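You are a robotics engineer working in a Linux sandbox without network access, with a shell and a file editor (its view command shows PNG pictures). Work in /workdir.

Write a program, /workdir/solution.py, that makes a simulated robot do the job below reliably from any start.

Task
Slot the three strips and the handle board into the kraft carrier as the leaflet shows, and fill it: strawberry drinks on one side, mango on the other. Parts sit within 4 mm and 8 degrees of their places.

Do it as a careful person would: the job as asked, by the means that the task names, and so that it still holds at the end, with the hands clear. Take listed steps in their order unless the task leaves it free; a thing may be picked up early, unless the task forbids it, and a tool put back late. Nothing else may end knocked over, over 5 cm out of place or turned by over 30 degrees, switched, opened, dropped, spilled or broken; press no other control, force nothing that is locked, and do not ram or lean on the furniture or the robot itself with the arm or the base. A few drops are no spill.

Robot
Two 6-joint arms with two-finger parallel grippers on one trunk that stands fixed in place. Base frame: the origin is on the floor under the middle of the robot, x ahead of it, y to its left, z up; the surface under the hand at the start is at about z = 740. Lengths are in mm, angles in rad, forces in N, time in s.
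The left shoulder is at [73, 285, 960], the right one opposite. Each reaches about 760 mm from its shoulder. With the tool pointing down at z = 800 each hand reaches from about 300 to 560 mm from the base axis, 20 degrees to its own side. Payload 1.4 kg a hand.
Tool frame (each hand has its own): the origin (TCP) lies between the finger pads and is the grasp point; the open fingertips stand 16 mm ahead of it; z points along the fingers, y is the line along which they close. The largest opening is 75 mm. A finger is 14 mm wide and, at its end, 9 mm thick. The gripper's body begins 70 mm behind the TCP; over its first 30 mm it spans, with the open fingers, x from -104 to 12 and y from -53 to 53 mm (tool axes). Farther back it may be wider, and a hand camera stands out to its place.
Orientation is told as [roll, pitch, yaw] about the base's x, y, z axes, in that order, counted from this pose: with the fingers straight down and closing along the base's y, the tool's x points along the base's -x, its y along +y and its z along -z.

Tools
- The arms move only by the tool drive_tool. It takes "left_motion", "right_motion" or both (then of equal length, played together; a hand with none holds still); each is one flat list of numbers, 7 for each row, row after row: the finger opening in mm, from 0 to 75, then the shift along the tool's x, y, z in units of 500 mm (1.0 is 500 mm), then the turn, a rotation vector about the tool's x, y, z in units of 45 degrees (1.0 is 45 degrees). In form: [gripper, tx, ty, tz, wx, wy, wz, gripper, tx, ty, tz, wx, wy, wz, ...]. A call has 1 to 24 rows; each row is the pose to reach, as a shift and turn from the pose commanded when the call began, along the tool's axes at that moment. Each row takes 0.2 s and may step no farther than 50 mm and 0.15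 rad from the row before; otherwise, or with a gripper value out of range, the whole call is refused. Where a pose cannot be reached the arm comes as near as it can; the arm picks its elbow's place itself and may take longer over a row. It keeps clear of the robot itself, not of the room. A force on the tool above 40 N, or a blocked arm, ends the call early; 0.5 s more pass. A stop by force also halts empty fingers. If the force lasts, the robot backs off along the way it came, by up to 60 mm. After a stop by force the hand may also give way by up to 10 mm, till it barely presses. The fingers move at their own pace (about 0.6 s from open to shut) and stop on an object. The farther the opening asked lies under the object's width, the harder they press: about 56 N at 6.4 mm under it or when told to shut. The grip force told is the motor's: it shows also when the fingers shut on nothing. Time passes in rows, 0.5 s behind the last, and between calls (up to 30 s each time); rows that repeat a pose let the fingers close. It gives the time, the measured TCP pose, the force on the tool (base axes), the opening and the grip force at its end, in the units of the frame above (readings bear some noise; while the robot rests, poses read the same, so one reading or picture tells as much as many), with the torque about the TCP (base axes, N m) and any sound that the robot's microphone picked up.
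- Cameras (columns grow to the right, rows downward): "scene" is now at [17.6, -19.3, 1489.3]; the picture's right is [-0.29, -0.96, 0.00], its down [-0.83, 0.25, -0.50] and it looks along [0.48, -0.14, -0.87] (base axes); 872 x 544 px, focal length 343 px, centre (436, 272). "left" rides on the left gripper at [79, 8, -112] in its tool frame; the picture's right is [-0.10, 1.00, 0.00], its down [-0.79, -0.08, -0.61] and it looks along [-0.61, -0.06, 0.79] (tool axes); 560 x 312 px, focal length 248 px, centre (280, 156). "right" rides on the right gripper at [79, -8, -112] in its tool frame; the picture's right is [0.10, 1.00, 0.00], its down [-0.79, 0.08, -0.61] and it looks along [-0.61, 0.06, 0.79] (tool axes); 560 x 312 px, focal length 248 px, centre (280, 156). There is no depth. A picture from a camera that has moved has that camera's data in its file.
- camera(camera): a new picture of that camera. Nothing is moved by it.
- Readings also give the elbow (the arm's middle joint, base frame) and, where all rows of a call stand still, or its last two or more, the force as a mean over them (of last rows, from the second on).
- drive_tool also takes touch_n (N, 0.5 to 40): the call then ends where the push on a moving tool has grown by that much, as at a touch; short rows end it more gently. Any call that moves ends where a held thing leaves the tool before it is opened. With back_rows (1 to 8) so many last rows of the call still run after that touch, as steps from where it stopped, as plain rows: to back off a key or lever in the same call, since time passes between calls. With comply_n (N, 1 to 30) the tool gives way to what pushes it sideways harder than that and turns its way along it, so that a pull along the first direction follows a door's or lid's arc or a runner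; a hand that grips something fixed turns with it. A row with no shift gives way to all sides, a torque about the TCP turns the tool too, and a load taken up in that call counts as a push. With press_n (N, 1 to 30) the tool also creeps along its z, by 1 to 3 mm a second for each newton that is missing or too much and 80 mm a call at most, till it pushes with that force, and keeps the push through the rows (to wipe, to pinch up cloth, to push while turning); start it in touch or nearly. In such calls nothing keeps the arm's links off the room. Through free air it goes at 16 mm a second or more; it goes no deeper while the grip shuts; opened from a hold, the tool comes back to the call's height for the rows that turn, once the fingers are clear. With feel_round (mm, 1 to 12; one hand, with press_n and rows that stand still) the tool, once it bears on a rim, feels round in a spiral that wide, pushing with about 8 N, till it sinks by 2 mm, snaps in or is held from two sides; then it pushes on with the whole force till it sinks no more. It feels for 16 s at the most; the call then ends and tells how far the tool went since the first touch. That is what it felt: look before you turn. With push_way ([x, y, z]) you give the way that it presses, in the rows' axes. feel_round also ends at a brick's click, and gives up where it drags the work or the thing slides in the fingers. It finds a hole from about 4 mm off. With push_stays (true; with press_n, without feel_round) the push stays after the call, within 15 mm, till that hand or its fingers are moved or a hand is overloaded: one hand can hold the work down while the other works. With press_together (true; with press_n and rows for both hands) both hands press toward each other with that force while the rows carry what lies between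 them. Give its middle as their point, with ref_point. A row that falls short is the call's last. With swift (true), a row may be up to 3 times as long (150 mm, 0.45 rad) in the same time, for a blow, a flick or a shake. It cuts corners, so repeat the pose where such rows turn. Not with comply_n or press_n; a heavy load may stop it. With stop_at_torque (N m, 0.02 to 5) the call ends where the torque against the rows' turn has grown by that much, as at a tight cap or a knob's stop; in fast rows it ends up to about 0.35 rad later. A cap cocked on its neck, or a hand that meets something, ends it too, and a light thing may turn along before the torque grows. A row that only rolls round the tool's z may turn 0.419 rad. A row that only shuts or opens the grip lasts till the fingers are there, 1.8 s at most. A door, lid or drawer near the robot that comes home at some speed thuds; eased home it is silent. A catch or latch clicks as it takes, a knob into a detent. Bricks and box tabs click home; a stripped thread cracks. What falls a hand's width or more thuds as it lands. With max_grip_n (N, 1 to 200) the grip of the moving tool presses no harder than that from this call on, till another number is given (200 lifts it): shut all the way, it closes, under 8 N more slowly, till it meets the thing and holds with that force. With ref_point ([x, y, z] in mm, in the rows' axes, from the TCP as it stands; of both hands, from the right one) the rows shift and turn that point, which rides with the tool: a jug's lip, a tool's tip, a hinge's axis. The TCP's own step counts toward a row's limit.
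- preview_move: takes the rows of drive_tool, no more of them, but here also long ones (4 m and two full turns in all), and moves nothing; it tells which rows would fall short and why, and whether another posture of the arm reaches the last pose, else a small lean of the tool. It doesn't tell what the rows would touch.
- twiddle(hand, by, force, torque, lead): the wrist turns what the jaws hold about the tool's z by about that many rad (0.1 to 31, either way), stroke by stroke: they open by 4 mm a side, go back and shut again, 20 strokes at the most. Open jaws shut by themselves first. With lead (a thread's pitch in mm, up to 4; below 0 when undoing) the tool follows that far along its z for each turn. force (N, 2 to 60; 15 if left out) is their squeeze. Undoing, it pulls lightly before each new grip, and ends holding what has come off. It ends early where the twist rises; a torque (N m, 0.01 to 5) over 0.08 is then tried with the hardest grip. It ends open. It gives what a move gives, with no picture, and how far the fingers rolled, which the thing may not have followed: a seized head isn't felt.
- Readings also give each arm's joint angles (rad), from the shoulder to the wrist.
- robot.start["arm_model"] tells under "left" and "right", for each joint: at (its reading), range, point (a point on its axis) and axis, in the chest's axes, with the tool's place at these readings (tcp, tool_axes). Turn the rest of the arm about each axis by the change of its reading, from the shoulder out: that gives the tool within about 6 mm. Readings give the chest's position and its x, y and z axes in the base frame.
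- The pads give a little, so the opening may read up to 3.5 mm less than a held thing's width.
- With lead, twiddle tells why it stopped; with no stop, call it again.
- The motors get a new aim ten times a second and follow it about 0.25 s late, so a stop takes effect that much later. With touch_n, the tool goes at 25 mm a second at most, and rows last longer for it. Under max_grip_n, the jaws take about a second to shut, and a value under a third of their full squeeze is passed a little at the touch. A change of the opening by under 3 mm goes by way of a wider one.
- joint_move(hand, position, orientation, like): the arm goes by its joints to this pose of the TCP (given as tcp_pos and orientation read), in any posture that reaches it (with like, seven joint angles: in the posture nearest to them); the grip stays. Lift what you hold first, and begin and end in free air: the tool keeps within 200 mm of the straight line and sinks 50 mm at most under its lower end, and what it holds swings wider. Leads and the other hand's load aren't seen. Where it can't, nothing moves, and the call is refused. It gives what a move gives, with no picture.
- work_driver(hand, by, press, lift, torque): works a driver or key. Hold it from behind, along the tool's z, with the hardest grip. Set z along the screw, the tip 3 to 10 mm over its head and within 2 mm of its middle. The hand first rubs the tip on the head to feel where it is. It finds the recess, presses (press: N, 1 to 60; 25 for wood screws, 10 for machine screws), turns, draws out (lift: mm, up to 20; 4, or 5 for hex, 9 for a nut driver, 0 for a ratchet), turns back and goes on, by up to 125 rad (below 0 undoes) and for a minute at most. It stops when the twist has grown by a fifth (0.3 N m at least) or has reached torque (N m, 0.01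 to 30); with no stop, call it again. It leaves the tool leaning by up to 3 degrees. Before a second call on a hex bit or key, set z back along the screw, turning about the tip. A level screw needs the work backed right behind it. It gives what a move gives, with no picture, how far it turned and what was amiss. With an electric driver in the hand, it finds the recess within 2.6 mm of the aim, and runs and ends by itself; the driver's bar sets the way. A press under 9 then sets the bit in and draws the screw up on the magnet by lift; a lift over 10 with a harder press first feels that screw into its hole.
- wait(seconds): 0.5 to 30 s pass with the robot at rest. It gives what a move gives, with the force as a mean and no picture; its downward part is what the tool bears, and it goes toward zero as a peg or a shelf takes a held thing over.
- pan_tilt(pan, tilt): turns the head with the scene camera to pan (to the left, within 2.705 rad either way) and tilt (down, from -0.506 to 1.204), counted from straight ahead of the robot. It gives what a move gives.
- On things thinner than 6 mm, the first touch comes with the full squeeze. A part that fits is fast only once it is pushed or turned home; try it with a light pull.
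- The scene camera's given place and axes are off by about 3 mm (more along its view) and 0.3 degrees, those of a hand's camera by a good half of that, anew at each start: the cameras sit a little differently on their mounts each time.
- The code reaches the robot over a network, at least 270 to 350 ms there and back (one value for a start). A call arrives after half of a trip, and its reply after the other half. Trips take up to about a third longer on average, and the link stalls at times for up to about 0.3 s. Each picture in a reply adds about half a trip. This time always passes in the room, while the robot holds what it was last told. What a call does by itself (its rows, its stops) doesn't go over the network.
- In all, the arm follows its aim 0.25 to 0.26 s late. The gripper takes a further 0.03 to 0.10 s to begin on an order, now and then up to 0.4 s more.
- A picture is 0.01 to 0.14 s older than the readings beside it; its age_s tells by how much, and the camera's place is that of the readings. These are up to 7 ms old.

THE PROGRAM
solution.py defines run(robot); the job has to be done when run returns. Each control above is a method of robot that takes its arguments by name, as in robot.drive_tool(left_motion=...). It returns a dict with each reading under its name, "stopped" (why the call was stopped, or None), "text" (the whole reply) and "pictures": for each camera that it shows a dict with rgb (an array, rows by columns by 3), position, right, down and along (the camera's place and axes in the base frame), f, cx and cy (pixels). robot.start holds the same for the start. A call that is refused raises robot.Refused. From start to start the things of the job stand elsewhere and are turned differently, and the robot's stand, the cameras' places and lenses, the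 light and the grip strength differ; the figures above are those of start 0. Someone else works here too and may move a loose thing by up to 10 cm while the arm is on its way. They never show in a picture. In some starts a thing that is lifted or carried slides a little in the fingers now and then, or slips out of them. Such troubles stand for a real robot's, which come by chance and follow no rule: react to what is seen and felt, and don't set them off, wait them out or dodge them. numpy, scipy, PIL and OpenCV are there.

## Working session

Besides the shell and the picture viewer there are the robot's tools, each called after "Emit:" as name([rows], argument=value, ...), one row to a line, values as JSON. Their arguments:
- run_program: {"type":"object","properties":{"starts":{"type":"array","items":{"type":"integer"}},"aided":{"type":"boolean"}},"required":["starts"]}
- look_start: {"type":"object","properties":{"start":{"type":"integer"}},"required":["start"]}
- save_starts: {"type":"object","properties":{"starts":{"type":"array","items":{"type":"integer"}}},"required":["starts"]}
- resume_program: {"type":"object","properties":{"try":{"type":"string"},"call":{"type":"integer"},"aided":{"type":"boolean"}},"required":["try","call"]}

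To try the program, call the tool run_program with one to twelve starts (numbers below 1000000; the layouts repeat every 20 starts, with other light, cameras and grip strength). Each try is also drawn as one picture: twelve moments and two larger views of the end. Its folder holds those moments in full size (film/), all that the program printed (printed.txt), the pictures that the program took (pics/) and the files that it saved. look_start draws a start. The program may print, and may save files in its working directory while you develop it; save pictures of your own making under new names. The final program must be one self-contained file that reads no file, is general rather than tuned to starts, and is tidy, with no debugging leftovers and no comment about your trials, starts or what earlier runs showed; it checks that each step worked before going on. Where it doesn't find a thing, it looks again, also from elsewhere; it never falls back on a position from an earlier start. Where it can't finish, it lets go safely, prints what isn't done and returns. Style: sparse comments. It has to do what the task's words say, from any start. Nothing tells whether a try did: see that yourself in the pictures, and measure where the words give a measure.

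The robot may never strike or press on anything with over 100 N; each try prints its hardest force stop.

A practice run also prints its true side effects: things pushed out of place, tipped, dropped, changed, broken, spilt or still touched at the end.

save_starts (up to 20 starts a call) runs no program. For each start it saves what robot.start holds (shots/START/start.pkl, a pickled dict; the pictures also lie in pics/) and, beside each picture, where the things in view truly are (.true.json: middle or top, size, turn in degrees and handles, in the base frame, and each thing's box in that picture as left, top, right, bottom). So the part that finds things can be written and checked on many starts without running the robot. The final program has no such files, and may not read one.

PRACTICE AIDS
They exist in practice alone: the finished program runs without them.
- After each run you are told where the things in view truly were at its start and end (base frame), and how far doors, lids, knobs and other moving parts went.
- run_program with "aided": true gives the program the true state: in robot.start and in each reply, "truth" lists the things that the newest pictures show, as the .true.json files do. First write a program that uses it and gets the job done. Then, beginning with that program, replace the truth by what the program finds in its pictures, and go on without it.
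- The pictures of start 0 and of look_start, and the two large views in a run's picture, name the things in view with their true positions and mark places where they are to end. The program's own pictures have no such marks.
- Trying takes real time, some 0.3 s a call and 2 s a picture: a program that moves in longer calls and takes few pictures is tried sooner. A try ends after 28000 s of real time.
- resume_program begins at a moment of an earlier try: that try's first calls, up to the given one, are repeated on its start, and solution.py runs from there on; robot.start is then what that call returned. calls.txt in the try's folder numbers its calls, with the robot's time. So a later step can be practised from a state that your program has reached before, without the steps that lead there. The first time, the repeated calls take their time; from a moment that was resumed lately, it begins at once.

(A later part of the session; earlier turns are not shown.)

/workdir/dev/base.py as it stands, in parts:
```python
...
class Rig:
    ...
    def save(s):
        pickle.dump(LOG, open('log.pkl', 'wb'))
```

View /workdir/tmp/end.png

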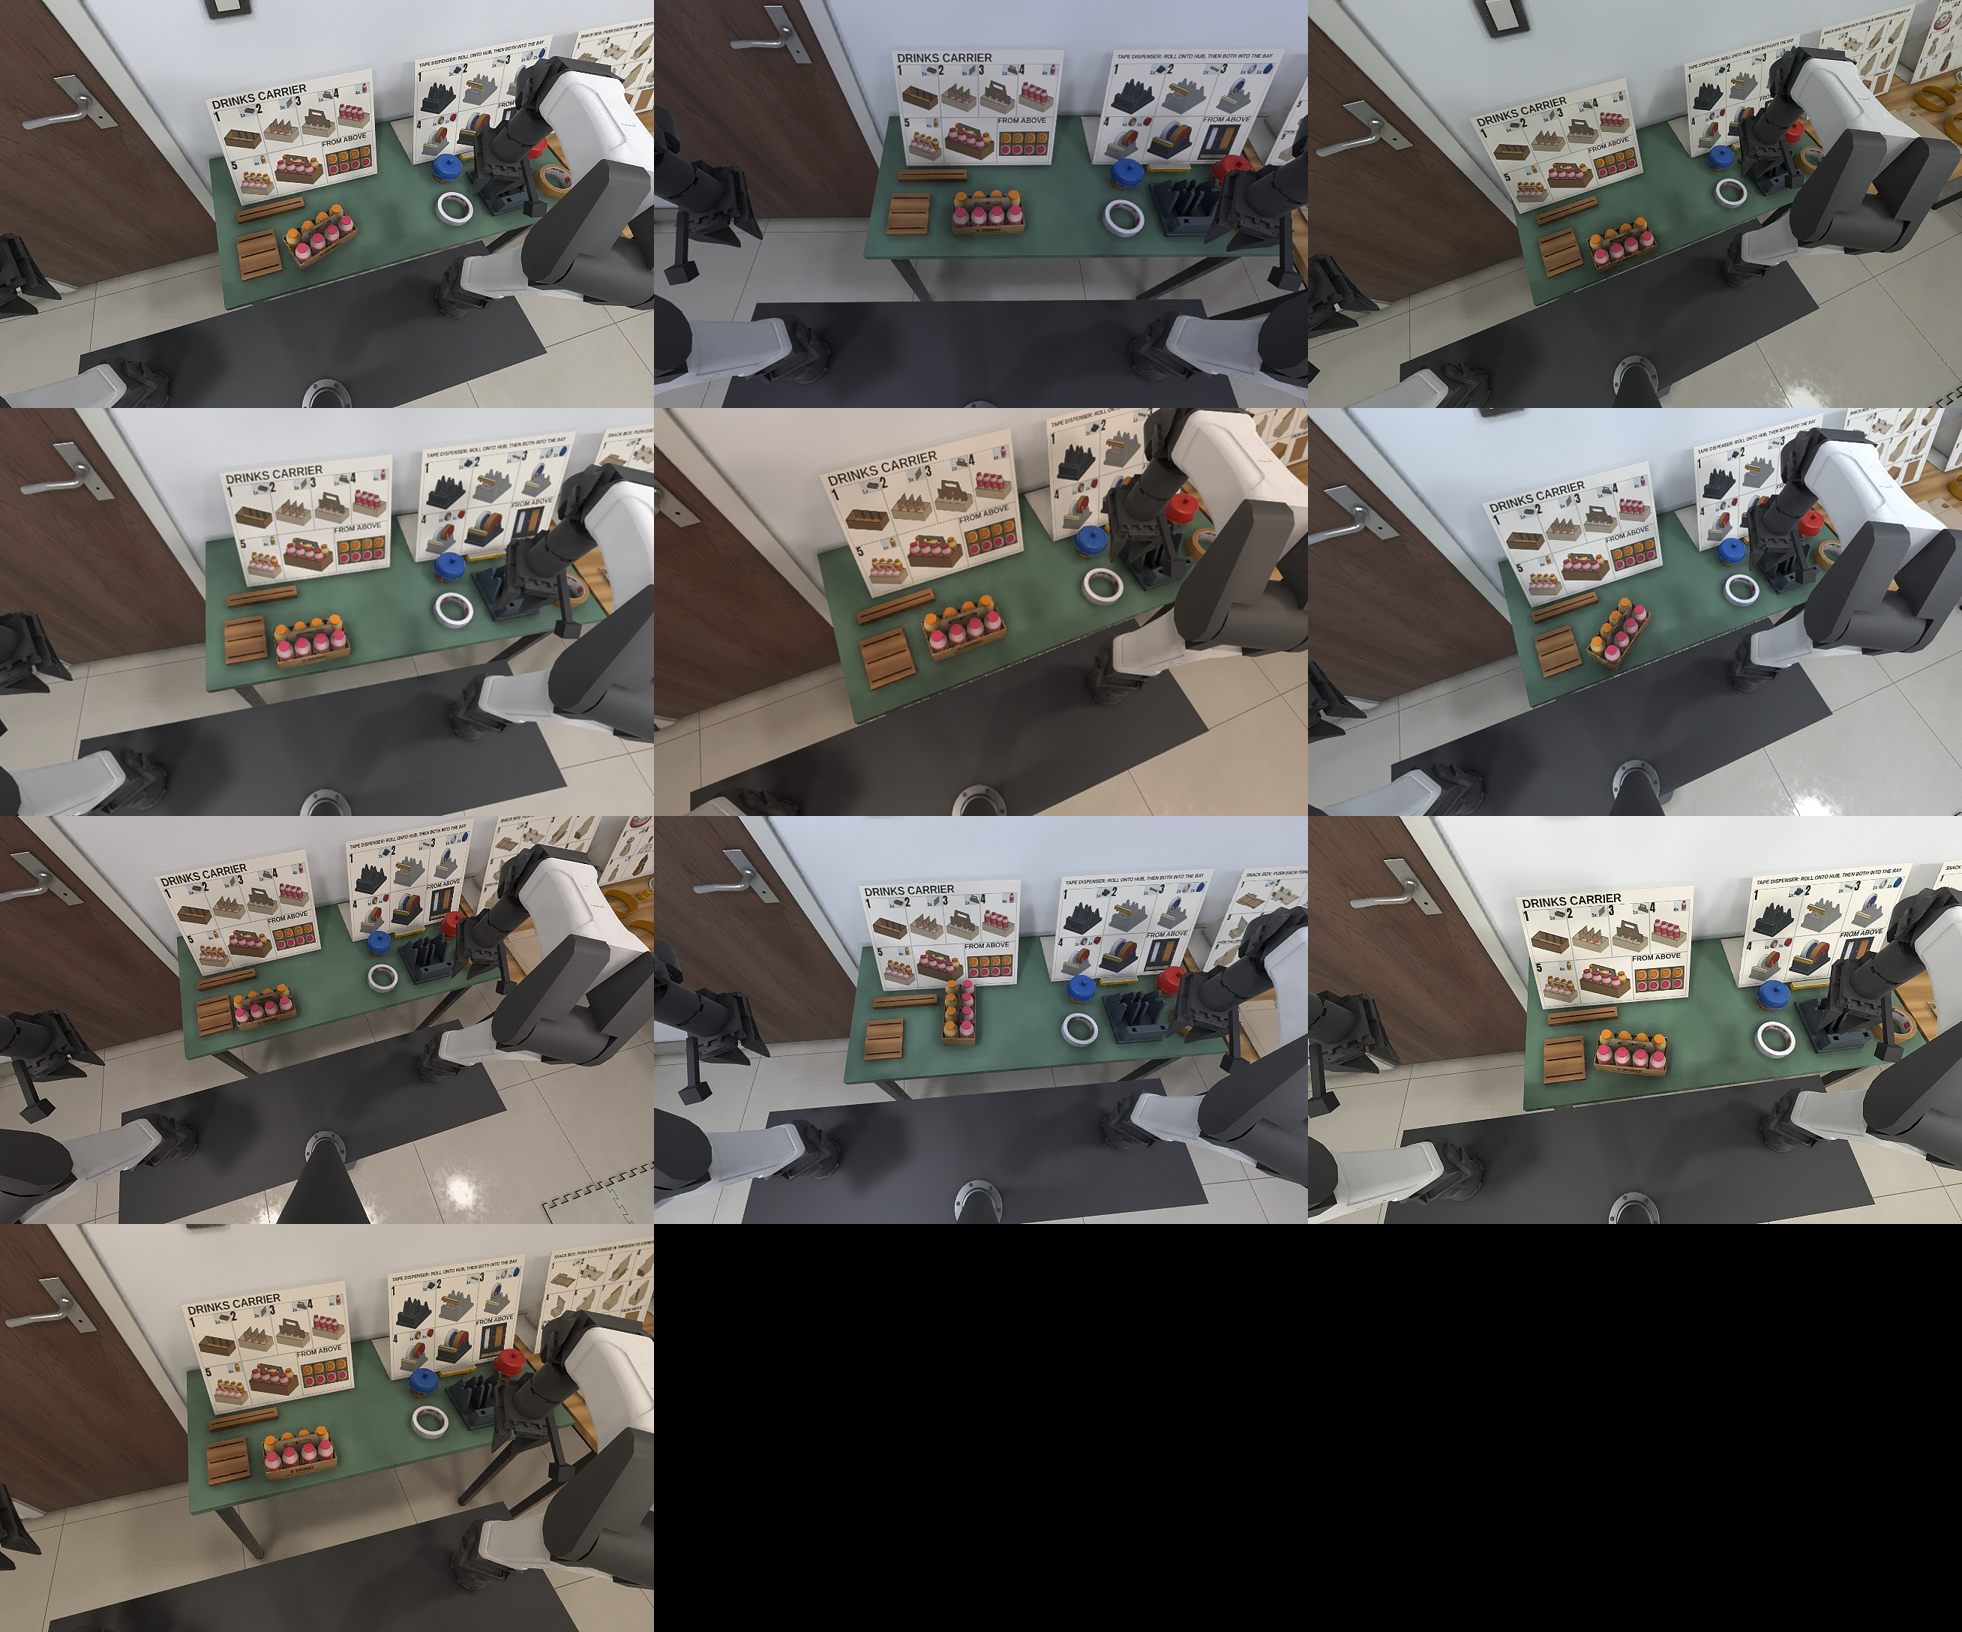

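```bash
cd /workdir; cmp solution.py old/final_candidate3.py && echo same; wc solution.py; python -m py_compile solution.py && echo compiles; grep -n "open(\|truth\|pickle\|imwrite\|np.load\|np.save" solution.py | head; for s in 315 317 318; do echo "== $s"; cat runs/065_start$s/printed.txt | tail -30; done
```

```text
same
  2450  15604 123991 solution.py
compiles
== 315
Looking again: a thing is not where it was
The carrier is built and filled.
== 317
Looking again: a part slipped out of the fingers
The carrier is built and filled.
== 318
Looking again: a part slipped out of the fingers
The carrier is built and filled.
```

```bash
cd /workdir; python - <<'E'
from PIL import Image, ImageDraw
rows=[("065_start315",["363_right","368_right","373_scene"]),("065_start317",["219_left","226_left","234_scene"]),("065_start318",["360_right","366_right","374_scene"])]
W,H=620,380
M=Image.new("RGB",(W*3,H*3))
for r,(d,ps) in enumerate(rows):
    for c,p in enumerate(ps):
        im=Image.open(f"runs/{d}/pics/{p}.png").convert("RGB")
        if "scene" in p:
            im=im.crop((180,60,700,400))
        im=im.resize((W,H))
        ImageDraw.Draw(im).text((5,5),d+" "+p,fill=(255,255,0))
        M.paste(im,(c*W,r*H))
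M.save("/tmp/hitches.png")
E
```

```text
(no output)
```

View /tmp/hitches.png

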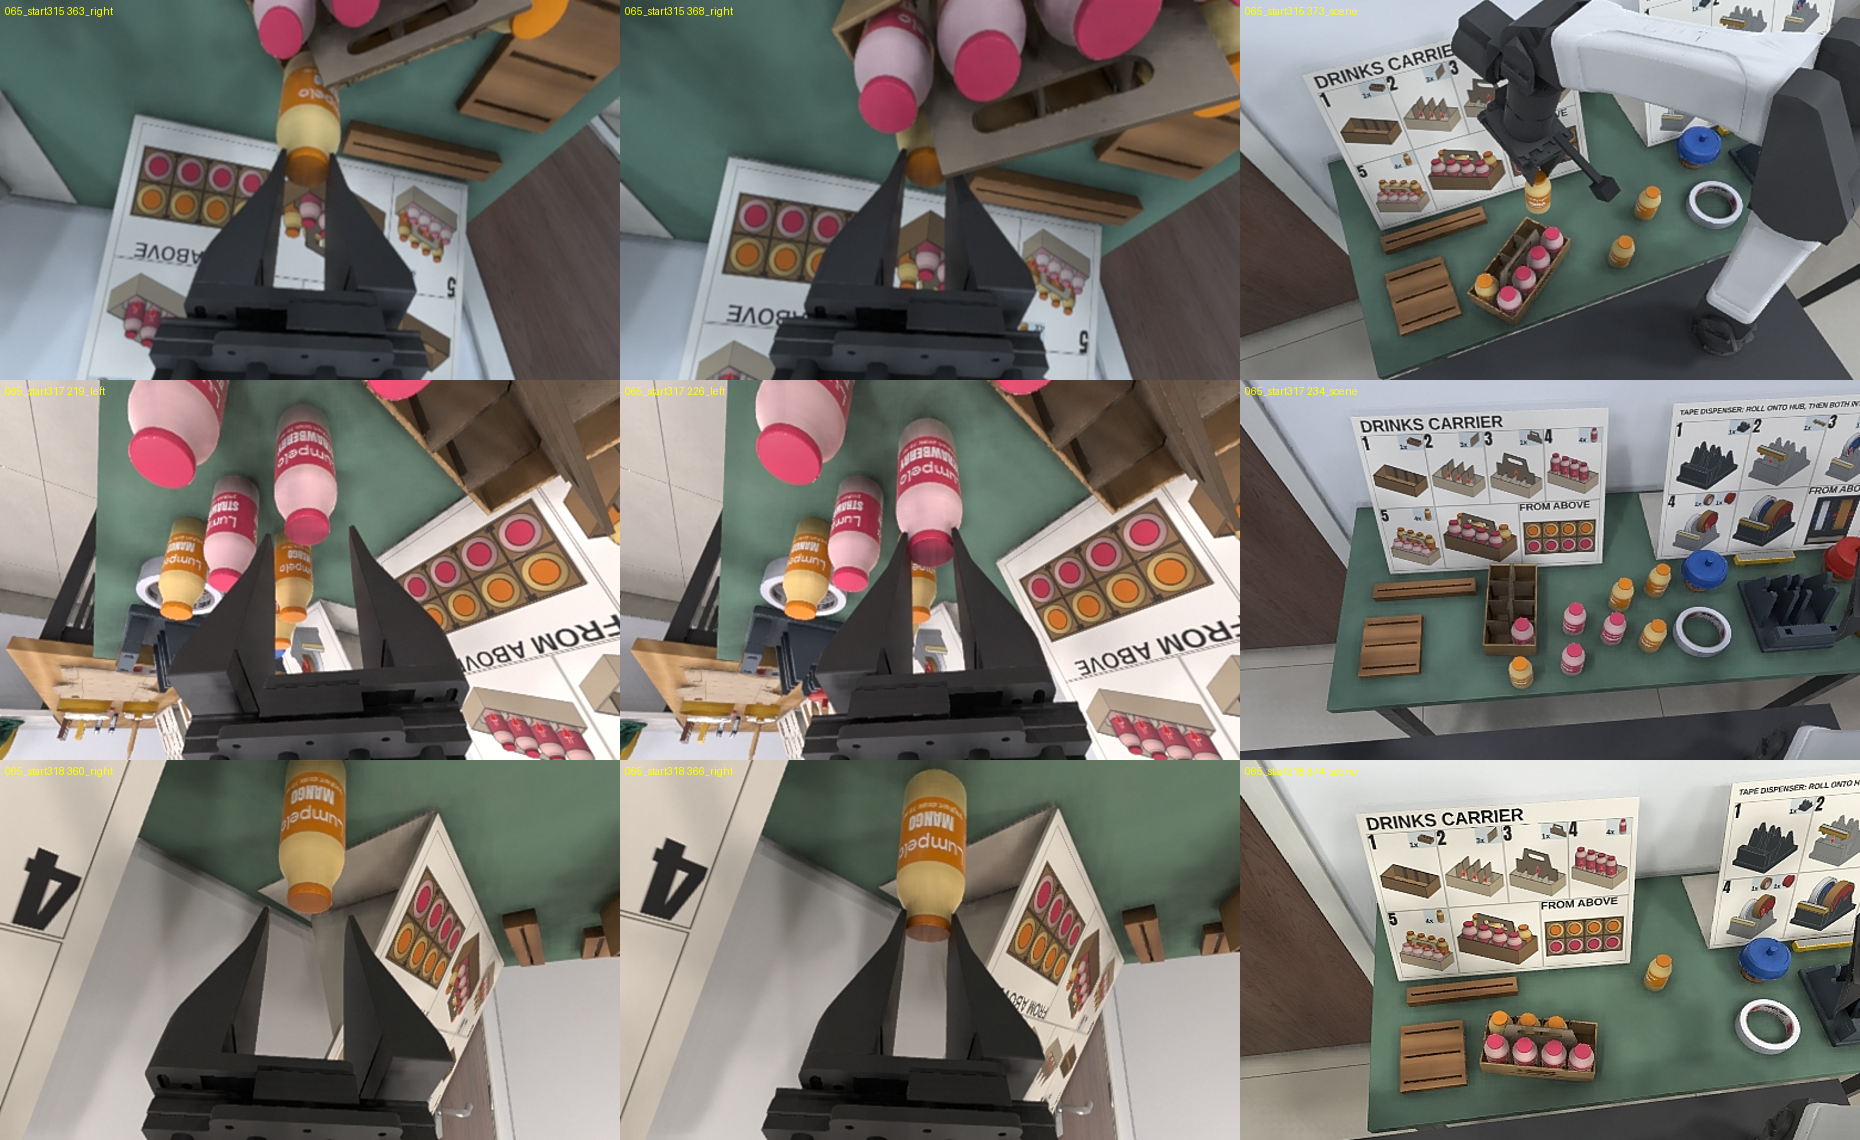

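```bash
cd /workdir; grep -n "not where it was" solution.py; for n in $(grep -n "not where it was" solution.py | cut -d: -f1); do sed -n "$((n-28)),$((n+4))p" solution.py; echo -----; done; grep -nE "^ *(35[5-9]|36[0-9]|37[0-9]|38[0-5])\b" runs/065_start315/calls.txt | cut -c1-200
```

```text
1723:            raise Trouble('a thing is not where it was')
    def arrive(self, arm):
        """A first picture after a long way."""
        view = self.look(arm)
        self.locate(view)
        return view

    def see_whole(self, view, body, need, jolt=None):
        """Measures the cards that stand in a thing, as each may lean, and then all of it together."""
        cards = [part for part in self.whole(body)[1][1:] if part.shape is not BOTTLE]
        unseen = [card for card in cards if self.measure(view, card, .62) is False]
        shape, parts = self.whole(body)
        found = self.measure(view, body, need, jolt, shape, parts)
        for card in unseen if found else ():
            fit = self.fit(view, card, card.shape, [card], spread_of(1, 1, 1, 2, .5, .5) * self.seated(self.board))
            if fit.count >= 30 and fit.share < .26 and (card is self.board or not self.seated(self.board)):
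                card.known = False
                raise Trouble('a card has left its slot')
        return found

    def see(self, view, body):
        """Makes sure of a thing's place; returns whether it is in the picture's field at all."""
        shape, parts = self.whole(body)
        if len(view.marks(shape, body.T, self.standing(parts))[0]) < 35:
            return False
        jolt = anyhow(body, 4, 4) if fallen(body) else JOLTS.get(body.shape)
        if self.see_whole(view, body, .5 if body.shape is BOTTLE else .47, jolt) is False:
            body.loosen(SHOVED)
            body.known = body in self.holders
            raise Trouble('a thing is not where it was')
        return True

    def take_in(self, view, but=()):
        """Measures whatever else the picture shows well."""
-----
355:355 756.6 s drive_tool
356:356 758.1 s drive_tool
357:357 758.4 s camera
358:358 765.3 s drive_tool
359:359 770.5 s drive_tool
360:360 770.8 s camera
361:361 774.2 s drive_tool
362:362 775.2 s drive_tool
363:363 775.5 s camera
364:364 779.9 s drive_tool
365:365 781.6 s drive_tool
366:366 783.6 s drive_tool
367:367 785.6 s drive_tool
368:368 785.9 s camera
369:369 789.4 s drive_tool
370:370 790.7 s drive_tool
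371:371 792.7 s drive_tool
372:372 793.0 s camera
373:373 799.0 s drive_tool
374:374 799.3 s camera
375:375 802.4 s drive_tool
376:376 803.4 s drive_tool
377:377 803.7 s camera
378:378 805.9 s drive_tool
379:379 807.0 s drive_tool
380:380 808.2 s drive_tool
381:381 809.2 s drive_tool
382:382 810.5 s drive_tool
383:383 811.9 s drive_tool
384:384 812.2 s camera
385:385 818.9 s drive_tool
```

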